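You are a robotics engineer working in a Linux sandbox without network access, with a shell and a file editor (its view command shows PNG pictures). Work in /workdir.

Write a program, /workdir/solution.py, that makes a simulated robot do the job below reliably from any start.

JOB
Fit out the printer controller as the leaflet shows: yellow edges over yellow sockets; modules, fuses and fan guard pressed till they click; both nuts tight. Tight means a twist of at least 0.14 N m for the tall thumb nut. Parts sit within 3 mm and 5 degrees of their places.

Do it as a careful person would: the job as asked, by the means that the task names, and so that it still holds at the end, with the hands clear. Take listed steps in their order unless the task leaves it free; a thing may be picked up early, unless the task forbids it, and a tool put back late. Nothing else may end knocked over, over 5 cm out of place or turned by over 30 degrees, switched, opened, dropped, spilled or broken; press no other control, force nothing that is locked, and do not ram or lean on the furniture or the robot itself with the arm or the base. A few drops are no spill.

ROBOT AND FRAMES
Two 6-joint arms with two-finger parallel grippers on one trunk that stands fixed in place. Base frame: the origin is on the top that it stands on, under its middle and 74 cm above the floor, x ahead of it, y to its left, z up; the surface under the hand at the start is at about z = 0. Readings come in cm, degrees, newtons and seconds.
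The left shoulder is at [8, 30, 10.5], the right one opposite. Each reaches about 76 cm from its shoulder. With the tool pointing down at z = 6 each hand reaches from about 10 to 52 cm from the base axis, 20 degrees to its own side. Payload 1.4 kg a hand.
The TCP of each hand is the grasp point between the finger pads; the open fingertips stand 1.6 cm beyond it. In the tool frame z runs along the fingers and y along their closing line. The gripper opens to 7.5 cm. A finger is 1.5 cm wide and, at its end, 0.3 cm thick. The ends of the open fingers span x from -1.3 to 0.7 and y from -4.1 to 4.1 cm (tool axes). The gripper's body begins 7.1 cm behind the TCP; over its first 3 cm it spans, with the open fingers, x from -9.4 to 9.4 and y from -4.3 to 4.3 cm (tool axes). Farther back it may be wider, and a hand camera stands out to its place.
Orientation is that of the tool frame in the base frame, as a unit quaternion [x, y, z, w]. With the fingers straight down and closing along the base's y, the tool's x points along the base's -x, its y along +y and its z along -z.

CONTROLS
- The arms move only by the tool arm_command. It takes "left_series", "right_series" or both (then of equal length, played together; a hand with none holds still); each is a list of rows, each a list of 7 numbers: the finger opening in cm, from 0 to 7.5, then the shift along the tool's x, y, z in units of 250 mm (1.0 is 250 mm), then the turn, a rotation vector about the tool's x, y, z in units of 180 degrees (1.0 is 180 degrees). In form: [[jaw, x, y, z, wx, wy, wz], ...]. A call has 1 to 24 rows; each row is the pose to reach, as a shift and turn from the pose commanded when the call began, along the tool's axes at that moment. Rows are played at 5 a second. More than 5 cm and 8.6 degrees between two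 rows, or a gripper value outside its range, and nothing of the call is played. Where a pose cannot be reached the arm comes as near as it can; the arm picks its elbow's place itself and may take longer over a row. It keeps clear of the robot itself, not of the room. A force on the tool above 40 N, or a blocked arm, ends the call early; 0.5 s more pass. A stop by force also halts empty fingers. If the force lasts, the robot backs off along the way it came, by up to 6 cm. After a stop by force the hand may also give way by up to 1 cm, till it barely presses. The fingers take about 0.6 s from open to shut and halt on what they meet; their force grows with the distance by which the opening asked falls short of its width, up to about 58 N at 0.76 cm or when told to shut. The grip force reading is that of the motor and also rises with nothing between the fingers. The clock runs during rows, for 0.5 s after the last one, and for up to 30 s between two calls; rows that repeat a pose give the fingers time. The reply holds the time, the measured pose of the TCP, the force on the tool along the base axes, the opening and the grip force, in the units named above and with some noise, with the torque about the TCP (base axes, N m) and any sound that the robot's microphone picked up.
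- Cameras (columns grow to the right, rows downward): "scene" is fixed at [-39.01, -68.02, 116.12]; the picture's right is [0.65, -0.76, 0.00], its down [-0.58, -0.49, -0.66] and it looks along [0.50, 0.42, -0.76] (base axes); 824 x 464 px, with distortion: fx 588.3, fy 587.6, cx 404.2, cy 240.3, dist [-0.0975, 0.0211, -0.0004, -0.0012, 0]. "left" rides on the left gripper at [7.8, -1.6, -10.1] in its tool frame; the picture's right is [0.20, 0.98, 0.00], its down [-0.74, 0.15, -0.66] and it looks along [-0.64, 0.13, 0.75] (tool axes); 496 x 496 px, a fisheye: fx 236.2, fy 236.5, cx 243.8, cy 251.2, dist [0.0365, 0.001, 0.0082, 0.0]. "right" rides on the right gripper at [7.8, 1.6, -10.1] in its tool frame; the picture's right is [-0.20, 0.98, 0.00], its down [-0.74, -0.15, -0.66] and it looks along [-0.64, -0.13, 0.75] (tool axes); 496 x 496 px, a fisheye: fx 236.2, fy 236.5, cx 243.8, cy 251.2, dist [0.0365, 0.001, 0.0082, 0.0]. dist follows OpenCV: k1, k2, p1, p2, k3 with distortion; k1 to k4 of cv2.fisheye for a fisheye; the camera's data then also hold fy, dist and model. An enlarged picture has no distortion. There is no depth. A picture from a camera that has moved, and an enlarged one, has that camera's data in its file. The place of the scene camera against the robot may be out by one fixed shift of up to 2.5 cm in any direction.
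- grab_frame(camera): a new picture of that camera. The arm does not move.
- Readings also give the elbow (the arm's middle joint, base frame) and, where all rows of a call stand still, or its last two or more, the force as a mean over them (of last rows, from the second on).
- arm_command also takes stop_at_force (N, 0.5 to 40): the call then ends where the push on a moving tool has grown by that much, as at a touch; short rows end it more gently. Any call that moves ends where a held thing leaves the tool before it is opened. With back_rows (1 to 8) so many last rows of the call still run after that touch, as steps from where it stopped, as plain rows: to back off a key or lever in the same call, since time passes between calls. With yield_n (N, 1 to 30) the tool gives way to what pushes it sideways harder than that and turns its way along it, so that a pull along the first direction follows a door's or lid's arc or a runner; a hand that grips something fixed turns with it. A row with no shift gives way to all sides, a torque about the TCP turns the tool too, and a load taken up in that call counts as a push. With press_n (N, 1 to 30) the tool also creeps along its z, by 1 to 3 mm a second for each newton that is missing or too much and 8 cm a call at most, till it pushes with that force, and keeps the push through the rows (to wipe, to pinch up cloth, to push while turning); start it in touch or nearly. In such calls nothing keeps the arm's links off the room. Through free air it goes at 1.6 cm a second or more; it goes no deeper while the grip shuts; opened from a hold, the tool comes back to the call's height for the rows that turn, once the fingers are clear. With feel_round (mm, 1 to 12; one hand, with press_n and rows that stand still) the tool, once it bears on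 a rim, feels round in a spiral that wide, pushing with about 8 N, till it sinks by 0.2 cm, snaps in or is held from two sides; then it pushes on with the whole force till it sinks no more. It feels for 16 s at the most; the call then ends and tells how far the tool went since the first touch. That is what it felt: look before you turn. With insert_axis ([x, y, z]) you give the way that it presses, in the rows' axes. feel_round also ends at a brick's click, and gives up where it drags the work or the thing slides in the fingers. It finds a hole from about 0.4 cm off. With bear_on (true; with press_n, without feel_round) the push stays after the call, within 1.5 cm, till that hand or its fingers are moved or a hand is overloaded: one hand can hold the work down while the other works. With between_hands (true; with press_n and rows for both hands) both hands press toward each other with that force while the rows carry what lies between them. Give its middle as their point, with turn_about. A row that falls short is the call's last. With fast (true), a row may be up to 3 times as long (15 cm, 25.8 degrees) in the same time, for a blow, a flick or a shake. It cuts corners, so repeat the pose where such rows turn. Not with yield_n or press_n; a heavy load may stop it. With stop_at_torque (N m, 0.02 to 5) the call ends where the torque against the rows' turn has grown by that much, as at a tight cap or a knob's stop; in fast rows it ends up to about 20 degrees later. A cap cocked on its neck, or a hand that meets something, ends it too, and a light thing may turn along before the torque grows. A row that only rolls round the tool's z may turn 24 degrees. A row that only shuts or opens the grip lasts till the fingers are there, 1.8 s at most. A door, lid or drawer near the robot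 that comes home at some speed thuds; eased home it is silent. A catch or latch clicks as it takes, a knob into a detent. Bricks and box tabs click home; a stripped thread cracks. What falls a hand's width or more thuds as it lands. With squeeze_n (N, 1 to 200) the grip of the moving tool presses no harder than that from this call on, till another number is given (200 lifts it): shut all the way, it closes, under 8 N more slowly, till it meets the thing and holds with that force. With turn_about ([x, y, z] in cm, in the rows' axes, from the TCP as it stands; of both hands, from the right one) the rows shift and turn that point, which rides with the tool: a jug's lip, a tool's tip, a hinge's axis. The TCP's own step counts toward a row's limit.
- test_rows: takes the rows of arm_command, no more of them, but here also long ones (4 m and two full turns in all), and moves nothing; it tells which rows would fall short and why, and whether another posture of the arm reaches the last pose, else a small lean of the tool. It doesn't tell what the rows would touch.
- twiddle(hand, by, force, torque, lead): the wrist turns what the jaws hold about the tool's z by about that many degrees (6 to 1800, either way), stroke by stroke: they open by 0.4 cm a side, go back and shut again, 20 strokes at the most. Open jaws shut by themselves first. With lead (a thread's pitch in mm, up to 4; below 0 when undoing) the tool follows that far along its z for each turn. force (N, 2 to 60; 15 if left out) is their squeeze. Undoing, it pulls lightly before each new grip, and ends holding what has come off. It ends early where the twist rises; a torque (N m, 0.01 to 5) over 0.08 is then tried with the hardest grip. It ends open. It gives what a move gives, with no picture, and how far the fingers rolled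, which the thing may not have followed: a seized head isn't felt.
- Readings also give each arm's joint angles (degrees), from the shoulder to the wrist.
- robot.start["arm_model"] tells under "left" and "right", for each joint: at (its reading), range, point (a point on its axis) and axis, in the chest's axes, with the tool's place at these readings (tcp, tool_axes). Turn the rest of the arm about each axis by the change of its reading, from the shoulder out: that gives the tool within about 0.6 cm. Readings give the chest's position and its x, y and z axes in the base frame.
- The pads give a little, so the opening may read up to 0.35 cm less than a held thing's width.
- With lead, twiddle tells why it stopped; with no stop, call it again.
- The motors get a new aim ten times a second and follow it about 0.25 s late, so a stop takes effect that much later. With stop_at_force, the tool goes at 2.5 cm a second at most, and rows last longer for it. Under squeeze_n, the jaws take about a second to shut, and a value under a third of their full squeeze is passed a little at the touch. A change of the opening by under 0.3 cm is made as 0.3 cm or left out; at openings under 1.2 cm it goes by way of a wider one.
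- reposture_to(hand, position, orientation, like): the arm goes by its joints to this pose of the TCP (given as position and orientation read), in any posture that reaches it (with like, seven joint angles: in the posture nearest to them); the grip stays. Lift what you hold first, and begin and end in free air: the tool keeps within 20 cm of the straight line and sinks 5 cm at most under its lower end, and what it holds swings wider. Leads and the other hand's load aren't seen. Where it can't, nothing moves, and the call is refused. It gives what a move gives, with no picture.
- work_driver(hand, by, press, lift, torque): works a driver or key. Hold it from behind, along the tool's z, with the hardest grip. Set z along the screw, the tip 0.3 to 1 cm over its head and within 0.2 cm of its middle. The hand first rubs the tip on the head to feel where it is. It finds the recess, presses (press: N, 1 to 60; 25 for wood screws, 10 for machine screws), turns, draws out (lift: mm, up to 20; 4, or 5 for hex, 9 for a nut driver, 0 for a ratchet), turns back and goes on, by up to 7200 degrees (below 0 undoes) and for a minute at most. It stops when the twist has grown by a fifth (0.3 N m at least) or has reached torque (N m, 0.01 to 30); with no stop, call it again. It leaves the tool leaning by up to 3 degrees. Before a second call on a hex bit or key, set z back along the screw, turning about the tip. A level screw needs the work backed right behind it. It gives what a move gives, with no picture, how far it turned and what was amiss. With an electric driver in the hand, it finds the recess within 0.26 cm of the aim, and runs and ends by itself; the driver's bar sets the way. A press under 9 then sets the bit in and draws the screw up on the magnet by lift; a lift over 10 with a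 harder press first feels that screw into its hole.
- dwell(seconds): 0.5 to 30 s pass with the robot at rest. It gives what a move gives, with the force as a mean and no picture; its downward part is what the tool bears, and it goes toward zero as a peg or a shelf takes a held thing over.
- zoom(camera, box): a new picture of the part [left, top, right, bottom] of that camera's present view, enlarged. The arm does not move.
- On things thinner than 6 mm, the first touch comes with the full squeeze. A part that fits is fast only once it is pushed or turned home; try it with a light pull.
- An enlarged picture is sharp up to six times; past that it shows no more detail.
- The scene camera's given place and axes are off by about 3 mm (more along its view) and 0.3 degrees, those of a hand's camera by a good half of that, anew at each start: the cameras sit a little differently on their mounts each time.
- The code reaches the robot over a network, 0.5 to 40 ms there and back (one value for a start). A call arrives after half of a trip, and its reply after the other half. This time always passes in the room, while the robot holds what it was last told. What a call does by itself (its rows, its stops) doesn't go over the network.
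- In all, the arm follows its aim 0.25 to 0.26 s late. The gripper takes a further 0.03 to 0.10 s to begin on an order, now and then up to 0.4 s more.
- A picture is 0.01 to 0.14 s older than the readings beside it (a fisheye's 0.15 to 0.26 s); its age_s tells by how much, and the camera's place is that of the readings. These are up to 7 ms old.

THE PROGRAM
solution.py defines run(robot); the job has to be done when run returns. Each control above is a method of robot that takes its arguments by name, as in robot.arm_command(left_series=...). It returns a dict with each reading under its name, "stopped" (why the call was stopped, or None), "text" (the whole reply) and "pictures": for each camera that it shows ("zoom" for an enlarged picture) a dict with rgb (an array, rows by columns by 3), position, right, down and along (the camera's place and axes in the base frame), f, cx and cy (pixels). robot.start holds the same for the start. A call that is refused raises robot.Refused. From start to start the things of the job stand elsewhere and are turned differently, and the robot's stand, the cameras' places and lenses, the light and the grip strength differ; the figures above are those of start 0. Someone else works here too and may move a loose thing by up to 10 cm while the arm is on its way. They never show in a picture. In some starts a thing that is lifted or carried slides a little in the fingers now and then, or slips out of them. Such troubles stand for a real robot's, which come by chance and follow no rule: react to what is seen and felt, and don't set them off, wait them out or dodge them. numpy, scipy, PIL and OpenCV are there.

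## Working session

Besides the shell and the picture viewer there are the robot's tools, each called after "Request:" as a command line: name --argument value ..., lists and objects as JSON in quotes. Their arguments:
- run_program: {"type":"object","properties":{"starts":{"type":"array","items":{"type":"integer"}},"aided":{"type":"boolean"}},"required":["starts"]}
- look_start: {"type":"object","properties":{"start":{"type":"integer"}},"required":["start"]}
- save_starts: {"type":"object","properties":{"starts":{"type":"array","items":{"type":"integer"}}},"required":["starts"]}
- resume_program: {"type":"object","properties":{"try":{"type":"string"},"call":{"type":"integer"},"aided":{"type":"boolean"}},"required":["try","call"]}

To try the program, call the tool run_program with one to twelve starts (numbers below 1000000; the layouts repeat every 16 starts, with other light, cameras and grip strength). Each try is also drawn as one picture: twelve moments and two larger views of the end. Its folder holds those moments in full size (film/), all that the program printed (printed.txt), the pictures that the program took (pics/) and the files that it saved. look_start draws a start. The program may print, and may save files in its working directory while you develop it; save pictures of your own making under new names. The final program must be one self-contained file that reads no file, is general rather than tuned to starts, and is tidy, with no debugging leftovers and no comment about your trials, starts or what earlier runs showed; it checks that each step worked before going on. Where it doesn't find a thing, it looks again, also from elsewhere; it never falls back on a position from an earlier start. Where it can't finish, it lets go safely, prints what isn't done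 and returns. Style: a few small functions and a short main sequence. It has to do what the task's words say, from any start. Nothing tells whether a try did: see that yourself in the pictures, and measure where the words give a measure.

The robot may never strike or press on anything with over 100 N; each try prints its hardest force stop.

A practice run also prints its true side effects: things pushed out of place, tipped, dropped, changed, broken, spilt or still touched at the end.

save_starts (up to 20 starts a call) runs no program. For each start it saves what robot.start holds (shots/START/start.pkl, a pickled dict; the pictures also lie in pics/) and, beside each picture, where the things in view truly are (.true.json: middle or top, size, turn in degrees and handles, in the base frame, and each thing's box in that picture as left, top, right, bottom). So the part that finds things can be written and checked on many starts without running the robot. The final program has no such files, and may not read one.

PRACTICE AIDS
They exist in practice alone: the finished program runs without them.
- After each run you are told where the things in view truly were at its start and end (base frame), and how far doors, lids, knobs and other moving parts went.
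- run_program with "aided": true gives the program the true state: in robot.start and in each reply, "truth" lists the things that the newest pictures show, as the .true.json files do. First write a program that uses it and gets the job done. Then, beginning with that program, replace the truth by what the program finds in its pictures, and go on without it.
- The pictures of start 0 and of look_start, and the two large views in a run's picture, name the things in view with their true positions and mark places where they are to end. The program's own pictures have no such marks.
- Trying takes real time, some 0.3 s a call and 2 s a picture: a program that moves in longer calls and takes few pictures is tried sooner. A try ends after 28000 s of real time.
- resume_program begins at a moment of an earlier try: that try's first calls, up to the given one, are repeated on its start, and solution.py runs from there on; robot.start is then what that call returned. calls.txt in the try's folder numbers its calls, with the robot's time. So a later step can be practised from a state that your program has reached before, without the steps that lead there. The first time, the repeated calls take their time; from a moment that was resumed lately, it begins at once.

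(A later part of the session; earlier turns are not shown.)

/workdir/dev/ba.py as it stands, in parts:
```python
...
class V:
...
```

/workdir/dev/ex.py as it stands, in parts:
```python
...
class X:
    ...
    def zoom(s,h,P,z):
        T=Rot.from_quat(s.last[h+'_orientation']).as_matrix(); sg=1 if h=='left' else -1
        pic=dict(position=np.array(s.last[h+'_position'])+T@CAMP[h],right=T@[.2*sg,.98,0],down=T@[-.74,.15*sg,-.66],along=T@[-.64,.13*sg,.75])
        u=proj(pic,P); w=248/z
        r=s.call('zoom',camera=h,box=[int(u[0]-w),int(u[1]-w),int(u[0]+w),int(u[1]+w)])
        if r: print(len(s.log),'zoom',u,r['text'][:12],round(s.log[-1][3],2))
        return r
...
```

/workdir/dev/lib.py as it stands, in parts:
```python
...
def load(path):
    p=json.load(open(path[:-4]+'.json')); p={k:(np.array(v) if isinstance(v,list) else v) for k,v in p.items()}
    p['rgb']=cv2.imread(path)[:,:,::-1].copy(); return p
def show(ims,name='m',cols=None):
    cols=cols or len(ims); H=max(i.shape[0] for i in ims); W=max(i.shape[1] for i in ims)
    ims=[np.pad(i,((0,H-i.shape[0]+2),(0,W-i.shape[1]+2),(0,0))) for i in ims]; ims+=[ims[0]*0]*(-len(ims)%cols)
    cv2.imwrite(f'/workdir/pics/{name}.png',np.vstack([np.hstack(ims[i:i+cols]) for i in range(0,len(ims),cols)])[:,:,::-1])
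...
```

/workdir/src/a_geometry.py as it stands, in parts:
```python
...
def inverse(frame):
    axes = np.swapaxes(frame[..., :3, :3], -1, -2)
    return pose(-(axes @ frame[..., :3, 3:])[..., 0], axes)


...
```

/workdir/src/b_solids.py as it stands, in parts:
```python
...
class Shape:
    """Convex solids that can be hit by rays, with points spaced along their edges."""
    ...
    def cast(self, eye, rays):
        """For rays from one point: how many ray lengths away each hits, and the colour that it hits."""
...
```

View /workdir/pics/m.png

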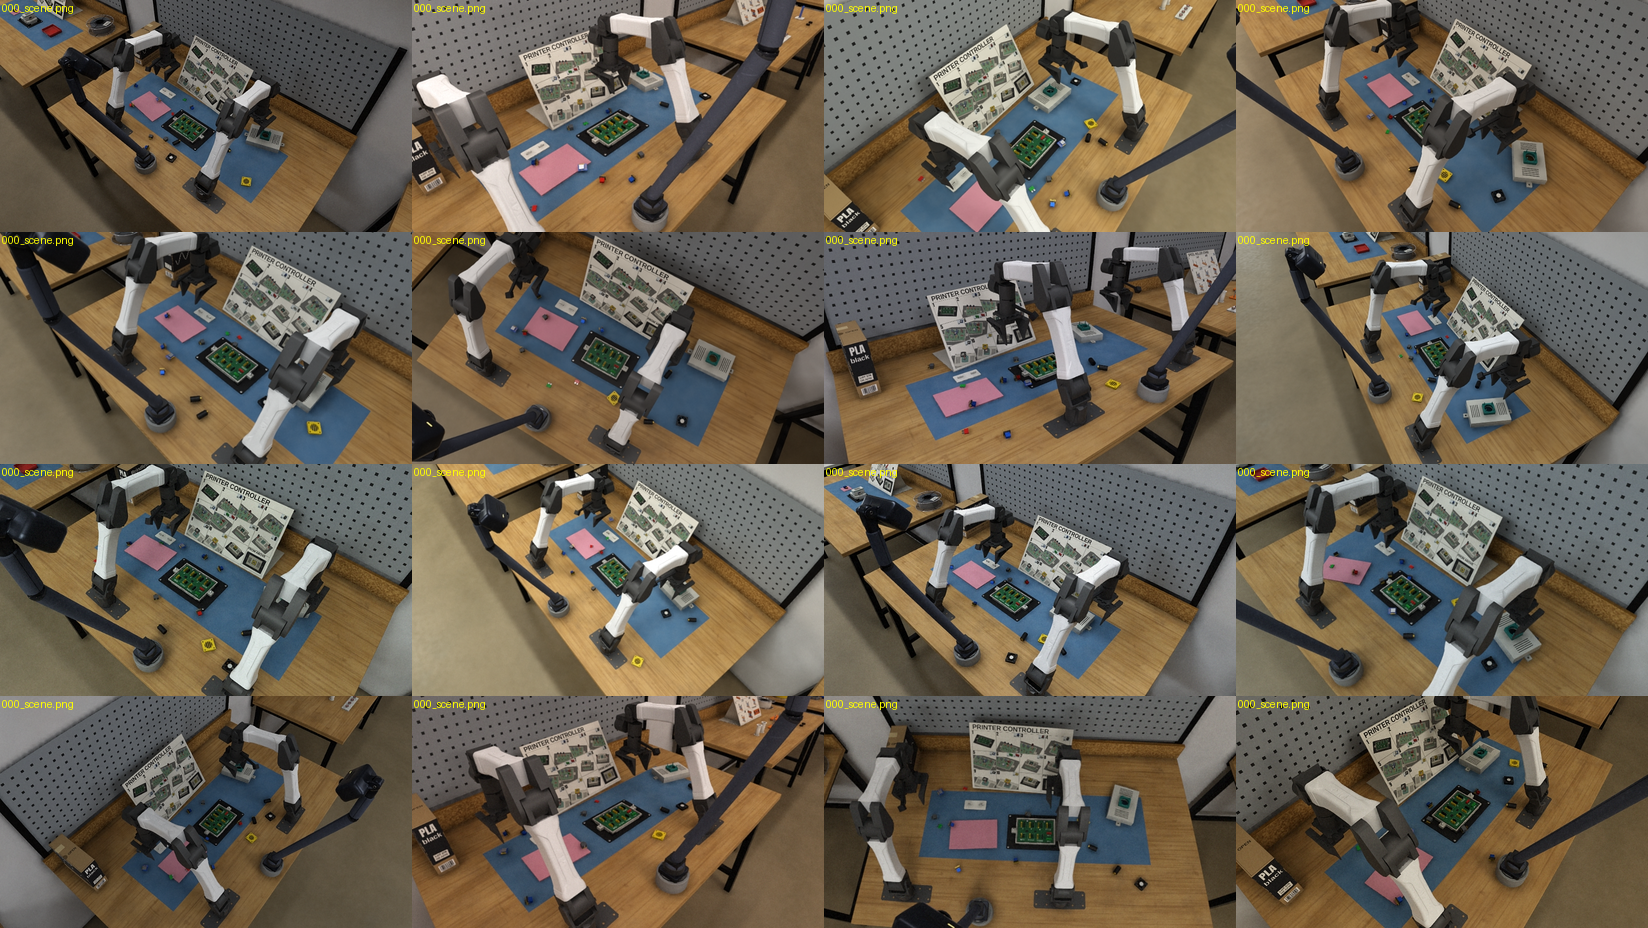

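```bash
cd /workdir; python - <<'E'
import pickle
for n in 'board driver relay radio fuse nut guard fan lid'.split():
    d=pickle.load(open(f'dev/{n}1.pkl','rb')); print(n,[type(x).__name__ for x in d],{k:round(float(v),3) for k,v in d[0].items()},[x for x in d[1:] if not hasattr(x[0],'shape')])
E
cat dev/t3.py | head -40; cat dev/t4.py | head -30
```

```text
board ['dict', 'list', 'list'] {'PL': 15.982, 'PW': 23.979, 'zpl': 0.4, 'TL': 11.427, 'TW': 16.42, 'zr': 1.621, 'rim': 0.296, 'zp': 1.339, 'zs': 2.128, 'sw': 0.496, 'wall2': 0.174, 'wall2x': 0.157, 'xd': 2.598, 'pitch': 3.6, 'rd': 0.635, 'Ld': 2.236, 'xr': -2.401, 'rr': 0.5, 'Lry': 1.731, 'Lrb': 1.22, 'xm': -2.601, 'ym': -1.901, 'rm': 1.0, 'Lm': 1.986, 'xg': -3.6, 'xf': -0.999, 'yf': -5.602, 'fw': 0.656, 'fl': 1.992, 'zf': 2.127, 'fsw': 0.327, 'fsl': 1.668, 'ys': 9.17, 'bl': 1.999, 'bw': 1.894, 'zb': 1.538, 'ds': 0.54, 'zst': 3.072, 'xc': 4.299, 'dc': 0.651, 'zc': 1.982, 'oL': 2.38, 'oW': 2.785, 'ot': 0.072, 'xch': -0.195, 'zch': 1.455, 'c1L': 1.011, 'c1W': 1.209, 'c2L': 0.808, 'c2W': 1.201, 'sx': 7.1, 'sy': 11.0, 'oxr': -2.407, 'oxm': -2.606, 'oym': -1.907} [['/workdir/runs/006_start0/pics/003_zoom.png', '/workdir/runs/006_start0/pics/004_zoom.png', '/workdir/runs/006_start0/pics/005_zoom.png', '/workdir/runs/006_start0/pics/006_zoom.png', '/workdir/runs/006_start0/pics/007_zoom.png', '/workdir/runs/006_start0/pics/010_zoom.png', '/workdir/runs/006_start0/pics/011_zoom.png', '/workdir/runs/006_start0/pics/012_zoom.png', '/workdir/runs/006_start0/pics/014_zoom.png', '/workdir/runs/006_start0/pics/015_zoom.png', '/workdir/runs/006_start0/pics/016_zoom.png', '/workdir/runs/006_start0/pics/017_zoom.png', '/workdir/runs/006_start0/pics/018_zoom.png', '/workdir/runs/006_start0/pics/019_zoom.png', '/workdir/runs/006_start0/pics/022_zoom.png',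 '/workdir/runs/006_start0/pics/023_zoom.png', '/workdir/runs/006_start0/pics/024_zoom.png', '/workdir/runs/006_start0/pics/025_zoom.png', '/workdir/runs/006_start0/pics/026_zoom.png', '/workdir/runs/006_start0/pics/030_zoom.png', '/workdir/runs/006_start0/pics/031_zoom.png', '/workdir/runs/006_start0/pics/032_zoom.png', '/workdir/runs/006_start0/pics/033_zoom.png', '/workdir/runs/006_start0/pics/034_zoom.png', '/workdir/runs/006_start0/pics/037_zoom.png', '/workdir/runs/006_start0/pics/038_zoom.png', '/workdir/runs/006_start0/pics/039_zoom.png', '/workdir/runs/006_start0/pics/040_zoom.png', '/workdir/runs/006_start0/pics/041_zoom.png', '/workdir/runs/006_start0/pics/046_zoom.png', '/workdir/runs/006_start0/pics/048_zoom.png', '/workdir/runs/006_start0/pics/051_zoom.png', '/workdir/runs/006_start0/pics/052_zoom.png', '/workdir/runs/006_start0/pics/053_zoom.png']]
driver ['dict', 'list', 'list'] {'pw': 0.072, 'zh': 0.597, 'zb': 0.853, 'he': -0.003, 'hw': 0.227, 'L': 2.034, 'W': 1.506, 'zt': 1.005, 'hl': 1.396, 'hs': 1.066, 'H': 2.295, 'sl': 1.991, 'sw': 0.183, 'sy': 0.645, 'sz': 1.101} [['/workdir/runs/005_start0/pics/003_zoom.png', '/workdir/runs/005_start0/pics/006_zoom.png', '/workdir/runs/005_start0/pics/010_zoom.png', '/workdir/runs/005_start0/pics/013_zoom.png', '/workdir/runs/005_start0/pics/090_zoom.png', '/workdir/runs/005_start0/pics/093_zoom.png', '/workdir/runs/005_start0/pics/097_zoom.png', '/workdir/runs/005_start0/pics/100_zoom.png']]
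relay ['dict', 'list', 'list'] {'pw': 0.072, 'zh': 0.603, 'zb': 0.872, 'he': -0.004, 'hw': 0.234, 'L': 1.845, 'W': 1.54, 'H': 2.374, 'sl': 1.764, 'sw': 0.257, 'sy': 0.73, 'sz': 2.374} [['/workdir/runs/005_start0/pics/017_zoom.png', '/workdir/runs/005_start0/pics/020_zoom.png', '/workdir/runs/005_start0/pics/024_zoom.png', '/workdir/runs/005_start0/pics/027_zoom.png']]
radio ['dict', 'list', 'list'] {'pw': 0.0, 'zh': 0.545, 'zb': 0.845, 'he': -0.067, 'hw': 0.166, 'L': 2.876, 'W': 2.384, 'x': 0.295, 'zt': 0.986, 'cx': -0.071, 'cl': 1.536, 'cw': 1.448, 'H': 1.467, 'sl': 1.715, 'sw': 0.214, 'sy': 1.092, 'sz': 1.077} [['/workdir/runs/005_start0/pics/058_zoom.png', '/workdir/runs/005_start0/pics/061_zoom.png', '/workdir/runs/005_start0/pics/065_zoom.png', '/workdir/runs/005_start0/pics/068_zoom.png', '/workdir/runs/005_start0/pics/072_zoom.png']]
fuse ['dict', 'list', 'list'] {'bw': 0.548, 'bt': 0.003, 'by': 0.469, 'zb': 0.63, 'L': 1.903, 'T': 0.356, 'zc': 1.583, 'CL': 1.9, 'CT': 0.496, 'H': 1.873} [['/workdir/runs/005_start0/pics/044_zoom.png', '/workdir/runs/005_start0/pics/048_zoom.png', '/workdir/runs/005_start0/pics/051_zoom.png', '/workdir/runs/005_start0/pics/055_zoom.png', '/workdir/runs/005_start0/pics/031_zoom.png', '/workdir/runs/005_start0/pics/034_zoom.png', '/workdir/runs/005_start0/pics/037_zoom.png', '/workdir/runs/005_start0/pics/041_zoom.png']]
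nut ['dict', 'list', 'list'] {'d': 1.314, 'zb': 0.403, 'D': 1.974, 'H': 3.8, 'h': 0.74} [['/workdir/runs/005_start0/pics/105_zoom.png', '/workdir/runs/005_start0/pics/108_zoom.png', '/workdir/runs/005_start0/pics/112_zoom.png', '/workdir/runs/005_start0/pics/115_zoom.png', '/workdir/runs/005_start0/pics/118_zoom.png']]
guard ['dict', 'list', 'list'] {'L': 4.207, 'H': 0.783, 'r': 0.304, 'h': 0.448, 's': 1.6, 'D': 2.669, 'bt': 0.006, 'bp': 0.547} [['/workdir/runs/005_start0/pics/122_zoom.png', '/workdir/runs/005_start0/pics/126_zoom.png', '/workdir/runs/005_start0/pics/130_zoom.png']]
fan ['dict', 'list', 'list'] {'L': 4.027, 'H': 0.989, 'r': 0.32, 'h': 0.494, 's': 1.6, 'D': 3.705, 'd': 1.515, 'zd': 1.003} [['/workdir/runs/005_start0/pics/133_zoom.png', '/workdir/runs/005_start0/pics/138_zoom.png', '/workdir/runs/005_start0/pics/141_zoom.png']]
lid ['dict', 'list'] {'L': 11.41, 'W': 16.348, 'H': 3.2, 'el': 1.975, 'ew': 2.021, 'eh': 0.668, 'ey': 9.199, 'ed': 0.653, 'sl': 4.798, 'r': 0.416, 'zs': 4.584, 'D': 3.608, 'pd': 0.378, 's': 1.6, 'zp': 6.209, 'v0': 4.204, 'vp': 0.701, 'vw': 0.238, 'vl': 5.994} []
from ba import *
R5='/workdir/runs/005_start0/pics/%s_zoom.png'; R6='/workdir/runs/006_start0/pics/%s_zoom.png'
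G={'driver':(driver,DRIVER,[([41.2,8.3,.7],100,'003 006 010 013'),([33,45.3,.7],100,'090 093 097 100')]),
 'relay':(relay,RELAY,[([16.8,3.7,.8],90,'017 020 024 027')]),
 'radio':(radio,RADIO,[([33.5,26.2,1.4],0,'058 061 065 068 072')]),
 'fuse':(fuse,FUSE,[([43.6,15.7,.25],87,'044 048 051 055'),([31.4,13,.4],97,'031 034 037 041')]),
 'nut':(nut,NUT,[([31.3,-23.3,1],90,'105 108 112 115 118')]),
 'guard':(guard,GUARD,[([23.1,-40.4,.4],0,'122 126 130')]),
 'fan':(fan,FAN,[([10.4,-6.1,.5],0,'133 138 141')])}
res={}; rows=[]
for name in sys.argv[1:]:
    build,P,groups=G[name]; sh=Shape(build(NS(**P)),.08); views=[];Ms=[];files=[]
    for c,tilt,ns in groups:
        vs=[V(load(R5%n)) for n in ns.split()]; c=np.array(c); best=[]
        lie=turn(Y,tilt) if name=='fuse' else turn(X,-tilt)
        for yaw in range(0,360,6):
            Wp=pose(c)@turn(Z,yaw)@lie@pose(-sh.centre); best.append((sum(shiftsearch(sh,v,inverse(v.T)@Wp,150,1.5)[1] for v in vs[:2]),yaw,Wp))
        best.sort(key=lambda b:-b[0]); Wp=best[0][2]
        for v,n in zip(vs,ns.split()):
            M,s=max((fit(sh,v,shiftsearch(sh,v,inverse(v.T)@Wp@pose(sh.centre)@from_twist(np.r_[0,0,0,d])@pose(-sh.centre),190,1.5)[0],(5,4,3,3,2,2,1.5,1.5),(.3,.3,.3,.1,.1,.1)) for d in [np.zeros(3),*(np.eye(3)*.06),*(np.eye(3)*-.06)]),key=lambda r:r[1])
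            views.append(v); Ms.append(M); files.append(R5%n); print(n,round(s,2),end=' ')
    fixed={'fuse':('CL',),'nut':('H',),'guard':('s',),'fan':('s','zd')}.get(name,())
    P,Ms=bundle(build,P,views,Ms,fixed=fixed,spacing=.05,Rs=(5,4,3,3,2,2,1.5,1.2,1,1))
    pickle.dump((P,files,Ms),open(name+'1.pkl','wb')); sh=Shape(build(NS(**P)),.06)
    t=[cv2.resize(draw(sh,v,M,1,130 if name not in('guard','fan') else 170),(260,260)) for v,M in zip(views,Ms)][:6]
    rows.append(np.hstack(t+[t[0]*0]*(6-len(t))))
show([np.vstack(rows)])
from ba import *
R6='/workdir/runs/006_start0/pics/%s_zoom.png'
sh=Shape(lid(NS(**LID)),.1); Wp=pose([48.5,-33.7,0])@turn(Z,20); views=[];Ms=[]
for n in '062 067 071 075 080 066 070 074 079'.split():
    v=V(load(R6%n))
    M,s=max((fit(sh,v,shiftsearch(sh,v,inverse(v.T)@Wp@pose([0,0,4])@from_twist(np.r_[0,0,0,d])@pose([0,0,-4]),90 if v.f>400 else 20,2.5 if v.f>400 else .8)[0],(12,8,6,5,4,3,3,2,2,1.5,1.5) if v.f>400 else (3,2,1.5),(.5,.5,.5,.05,.05,.05)) for d in [np.zeros(3),*(np.eye(3)*.06),*(np.eye(3)*-.06)]),key=lambda r:r[1])
    views.append(v); Ms.append(M); print(n,round(s,2),end=' ')
P,Ms=bundle(lid,LID,views,Ms,fixed=("s","H"),spacing=.1,Rs=(3,3,2,2,1.5,1.2,1,1),sig=.1)
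pickle.dump((P,Ms),open('lid1.pkl','wb'));sh=Shape(lid(NS(**P)),.1)
t=[cv2.resize(draw(sh,v,M,1 if v.f>400 else 4,248),(400,400)) for v,M in zip(views,Ms)]
show([np.vstack([np.hstack(t[:4]),np.hstack(t[4:8])])])
```

```bash
cd /workdir; ls runs/009_start0/pics/*zoom.png | tr '\n' ' '; cat > /tmp/t.py <<'E'
import sys; sys.path.insert(0,'/workdir/dev')
from lib import *
F=sorted(glob.glob('runs/009_start0/pics/*zoom.png')); F=[F[0],F[6],F[-1]]+['runs/010_start0/pics/010_zoom.png','runs/010_start0/pics/017_zoom.png','runs/010_start0/pics/006_zoom.png']
show([(255*(load(f)['rgb']/255)**.5).astype(np.uint8) for f in F],cols=3)
E
python /tmp/t.py
```

```text
runs/009_start0/pics/126_zoom.png runs/009_start0/pics/130_zoom.png runs/009_start0/pics/133_zoom.png runs/009_start0/pics/137_zoom.png runs/009_start0/pics/140_zoom.png runs/009_start0/pics/156_zoom.png runs/009_start0/pics/165_zoom.png runs/009_start0/pics/168_zoom.png runs/009_start0/pics/171_zoom.png runs/009_start0/pics/174_zoom.png runs/009_start0/pics/178_zoom.png runs/009_start0/pics/181_zoom.png 
```

View /workdir/pics/m.png

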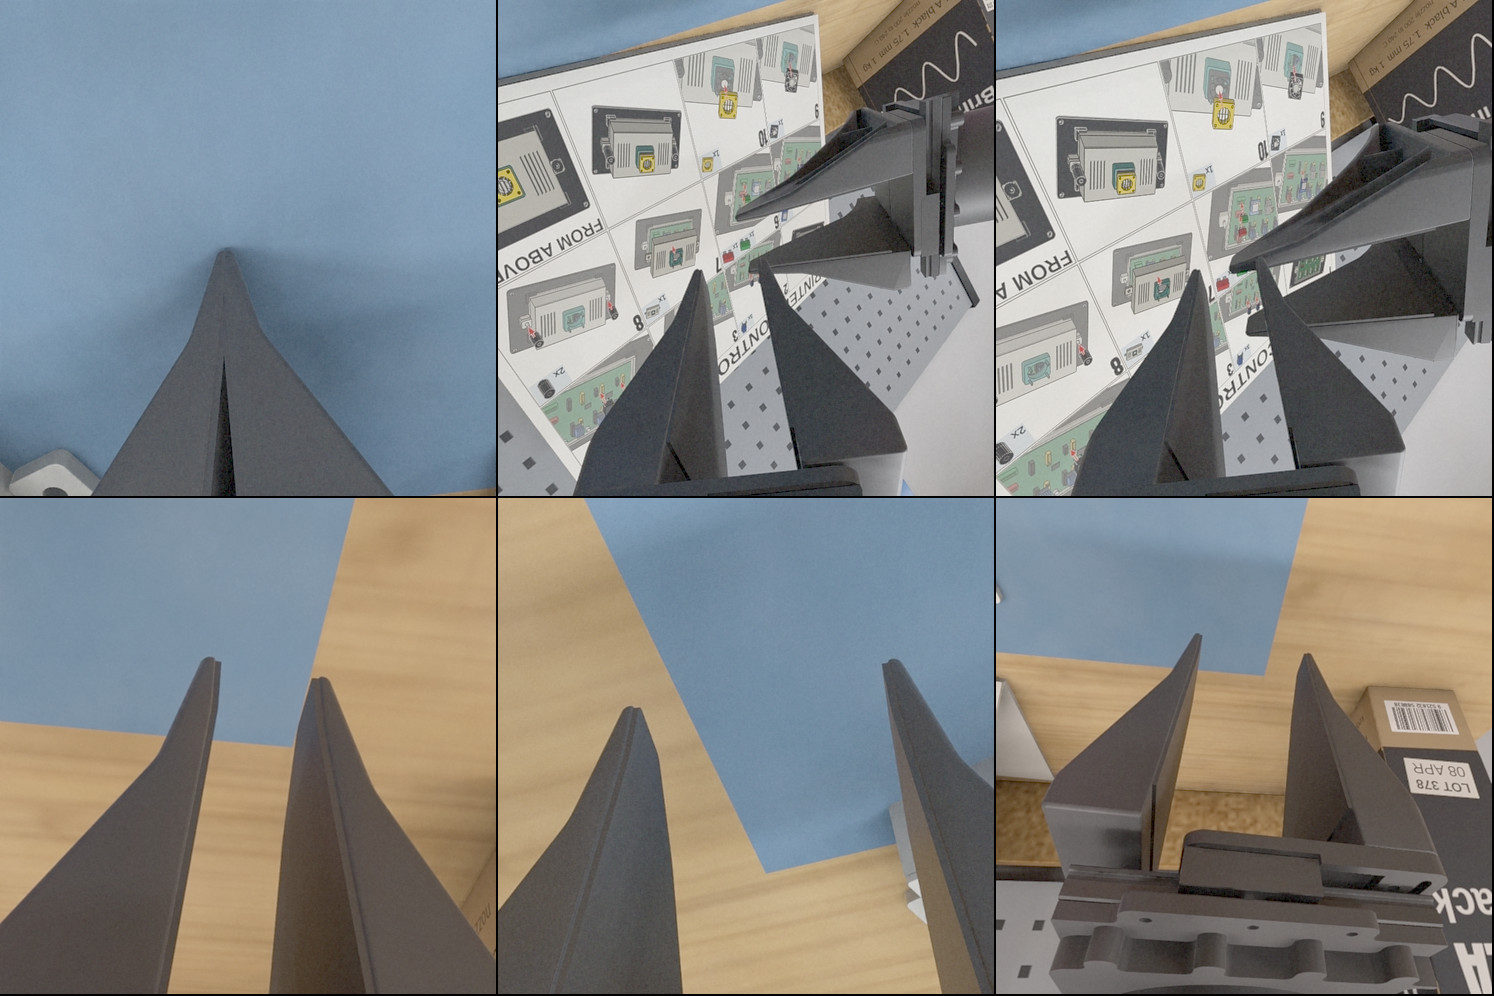

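```bash
cd /workdir; cat > /tmp/t.py <<'E'
import sys; sys.path.insert(0,'/workdir/dev')
from ba import *
def hsv(c):
    c=np.asarray(c,np.float32).reshape(-1,1,3); o=cv2.cvtColor(c,cv2.COLOR_RGB2HSV)[:,0]; return o
import glob
for h in ('left','right'):
    im=load(f'/workdir/runs/005_start0/pics/000_{h}.png')['rgb'].reshape(-1,3).astype(float); k=(im[:,2]>1.35*im[:,0])&(im[:,2]>30); print(h,np.median(im[k],0))
for n,b in dict(board=board,driver=driver,relay=relay,radio=radio,fuse=fuse,nut=nut,guard=guard,fan=fan).items():
    P,a,c=pickle.load(open(f'dev/{n}1.pkl','rb')); files,Ms=(a,c) if isinstance(a[0],str) else (c,a)
    sh=Shape(b(NS(**P))); acc={}
    for j,(f,M) in enumerate(list(zip(files,Ms))[:12]):
        v=V(load(f)); g=np.mgrid[0:496:2,0:496:2]; rays=np.stack([(g[1]-v.c[0])/v.f,(g[0]-v.c[1])/v.f,np.ones(g[0].shape)],-1).reshape(-1,3)@M[:3,:3]
        lab=np.concatenate([sh.cast(inverse(M)[:3,3],r)[1] for r in np.array_split(rays,30)]).reshape(248,248); px=v.rgb[::2,::2]/255
        for k in np.unique(lab):
            if k<0: continue
            m=cv2.erode((lab==k).astype(np.uint8),np.ones((3,3)))>0; acc.setdefault(COLOURS[k]+('G' if n=='fuse' and j<4 else ''),[]).append(px[m])
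    for k,p in acc.items():
        p=np.concatenate(p)
        if len(p)<20: continue
        o=hsv(p); o[:,0]=(o[:,0]+40)%360-40; print(n,k,len(p),*[np.percentile(o[:,i],[3,15,50,85,97]).round(2 if i else 0) for i in range(3)])
for name,f,(x0,y0,x1,y1) in [('pink','058',(300,20,480,90)),('pink','068',(20,20,200,100)),('pink','061',(20,20,480,100)),('mat','013',(20,20,480,100)),('mat','044',(20,20,480,100)),('mat','020',(250,330,300,400)),('wood','024',(200,0,480,60)),('wood','027',(0,50,40,400)),('plate','031',(0,120,80,240)),('plate','041',(200,420,480,490))]:
    o=hsv(load(R:='/workdir/runs/005_start0/pics/%s_zoom.png'%f)['rgb'][y0:y1,x0:x1]/255); print(name,*[np.percentile(o[:,i],[3,50,97]).round(2 if i else 0) for i in range(3)])
E
python /tmp/t.py
```

```text
left [ 70.  93. 117.]
right [ 64.  92. 121.]
board red 1014 [2. 2. 5. 7. 8.] [0.66 0.76 0.86 0.92 0.95] [0.17 0.2  0.24 0.64 0.79]
board green 1222 [124. 125. 127. 129. 130.] [0.47 0.52 0.8  0.89 0.96] [0.15 0.17 0.2  0.6  0.62]
board yellow 8690 [45. 46. 47. 48. 49.] [0.82 0.88 0.92 0.96 1.  ] [0.23 0.28 0.33 0.41 0.67]
board dark 152427 [-20.   0.  12.  30. 100.] [0.06 0.08 0.11 0.16 0.81] [0.04 0.09 0.11 0.24 0.33]
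board grey 3985 [ -6.   7.  20. 133. 137.] [0.04 0.05 0.08 0.4  0.48] [0.21 0.23 0.4  0.68 0.89]
board light 52431 [23. 27. 30. 36. 42.] [0.11 0.12 0.14 0.17 0.2 ] [0.18 0.24 0.49 0.75 0.83]
board board 193128 [ 60. 127. 134. 137. 139.] [0.11 0.31 0.42 0.57 0.6 ] [0.17 0.24 0.3  0.36 0.62]
driver blue 17217 [218. 220. 222. 226. 232.] [0.78 0.81 0.86 0.94 1.  ] [0.11 0.23 0.35 0.79 0.95]
driver yellow 4427 [35. 40. 43. 45. 52.] [0.6  0.69 0.85 0.96 1.  ] [0.1  0.19 0.3  0.51 0.95]
driver dark 10052 [-20.   0.  17. 180. 255.] [0.05 0.08 0.13 0.4  0.62] [0.03 0.05 0.09 0.22 0.27]
relay yellow 1378 [38. 39. 41. 44. 48.] [0.23 0.67 0.81 0.96 1.  ] [0.13 0.19 0.31 0.4  0.98]
relay dark 661 [-20.   0.  15.  26.  96.] [0.05 0.1  0.13 0.17 0.3 ] [0.02 0.07 0.1  0.28 0.29]
relay grey 20455 [-30. -20.  13. 220. 300.] [0.02 0.04 0.07 0.33 0.42] [0.04 0.1  0.17 0.5  0.52]
radio blue 17873 [ 28. 221. 225. 228. 241.] [0.15 0.42 0.59 0.78 0.82] [0.22 0.35 0.51 0.66 0.75]
radio yellow 1489 [32. 42. 43. 44. 45.] [0.66 0.68 0.79 0.89 0.92] [0.32 0.38 0.58 0.76 0.82]
radio light 14127 [  0.   6.  12.  27. 249.] [0.05 0.06 0.07 0.24 0.63] [0.21 0.35 0.53 0.93 1.  ]
radio dark 35 [-30. -22. 240. 260. 300.] [0.08 0.14 0.22 0.37 0.4 ] [0.05 0.05 0.06 0.08 0.08]
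fuse redG 10737 [113. 119. 129. 133. 140.] [0.27 0.35 0.8  0.83 0.91] [0.19 0.25 0.4  0.51 0.53]
fuse lightG 1728 [ 7. 12. 16. 33. 38.] [0.06 0.06 0.07 0.13 0.14] [0.36 0.38 0.53 0.94 0.96]
fuse red 10880 [-2.  2.  2.  3.  3.] [0.42 0.5  0.87 0.91 0.92] [0.16 0.44 0.5  0.85 0.91]
fuse light 1974 [-20.   7.  15.  30.  60.] [0.02 0.04 0.07 0.09 0.1 ] [0.3  0.34 0.38 1.   1.  ]
nut yellow 1521 [ 40.  43.  47.  74. 102.] [0.27 0.54 0.66 0.77 0.83] [0.11 0.15 0.2  0.5  0.91]
nut dark 27468 [  0. 180. 220. 240. 300.] [0.   0.05 0.13 0.44 0.63] [0.03 0.05 0.09 0.15 0.22]
guard yellow 26372 [49. 50. 50. 51. 53.] [0.64 0.67 0.81 0.88 0.9 ] [0.26 0.36 0.64 0.82 0.84]
guard dark 10632 [ 40.  45.  51. 209. 213.] [0.21 0.39 0.66 0.96 1.  ] [0.05 0.12 0.19 0.52 0.83]
fan dark 26137 [  0.   0.  40. 240. 300.] [0.   0.03 0.2  0.62 1.  ] [0.   0.02 0.07 0.22 0.29]
fan light 3156 [  0.   0.  90. 150. 240.] [0.   0.01 0.01 0.02 0.03] [0.45 0.46 0.57 0.66 0.69]
pink [350. 352. 353.] [0.35 0.36 0.36] [0.76 0.79 0.8 ]
pink [349. 350. 352.] [0.37 0.38 0.4 ] [0.51 0.67 0.72]
pink [349. 351. 352.] [0.37 0.39 0.41] [0.56 0.59 0.76]
mat [208. 210. 212.] [0.4  0.42 0.45] [0.33 0.36 0.4 ]
mat [209. 211. 212.] [0.37 0.39 0.41] [0.47 0.48 0.49]
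mat [209. 210. 212.] [0.4  0.42 0.44] [0.34 0.45 0.46]
wood [28. 30. 31.] [0.59 0.61 0.66] [0.25 0.37 0.43]
wood [29. 30. 32.] [0.59 0.62 0.64] [0.33 0.36 0.44]
plate [ 0. 10. 26.] [0.07 0.09 0.11] [0.23 0.25 0.29]
plate [  0.  20. 340.] [0.07 0.14 0.4 ] [0.01 0.1  0.17]
```

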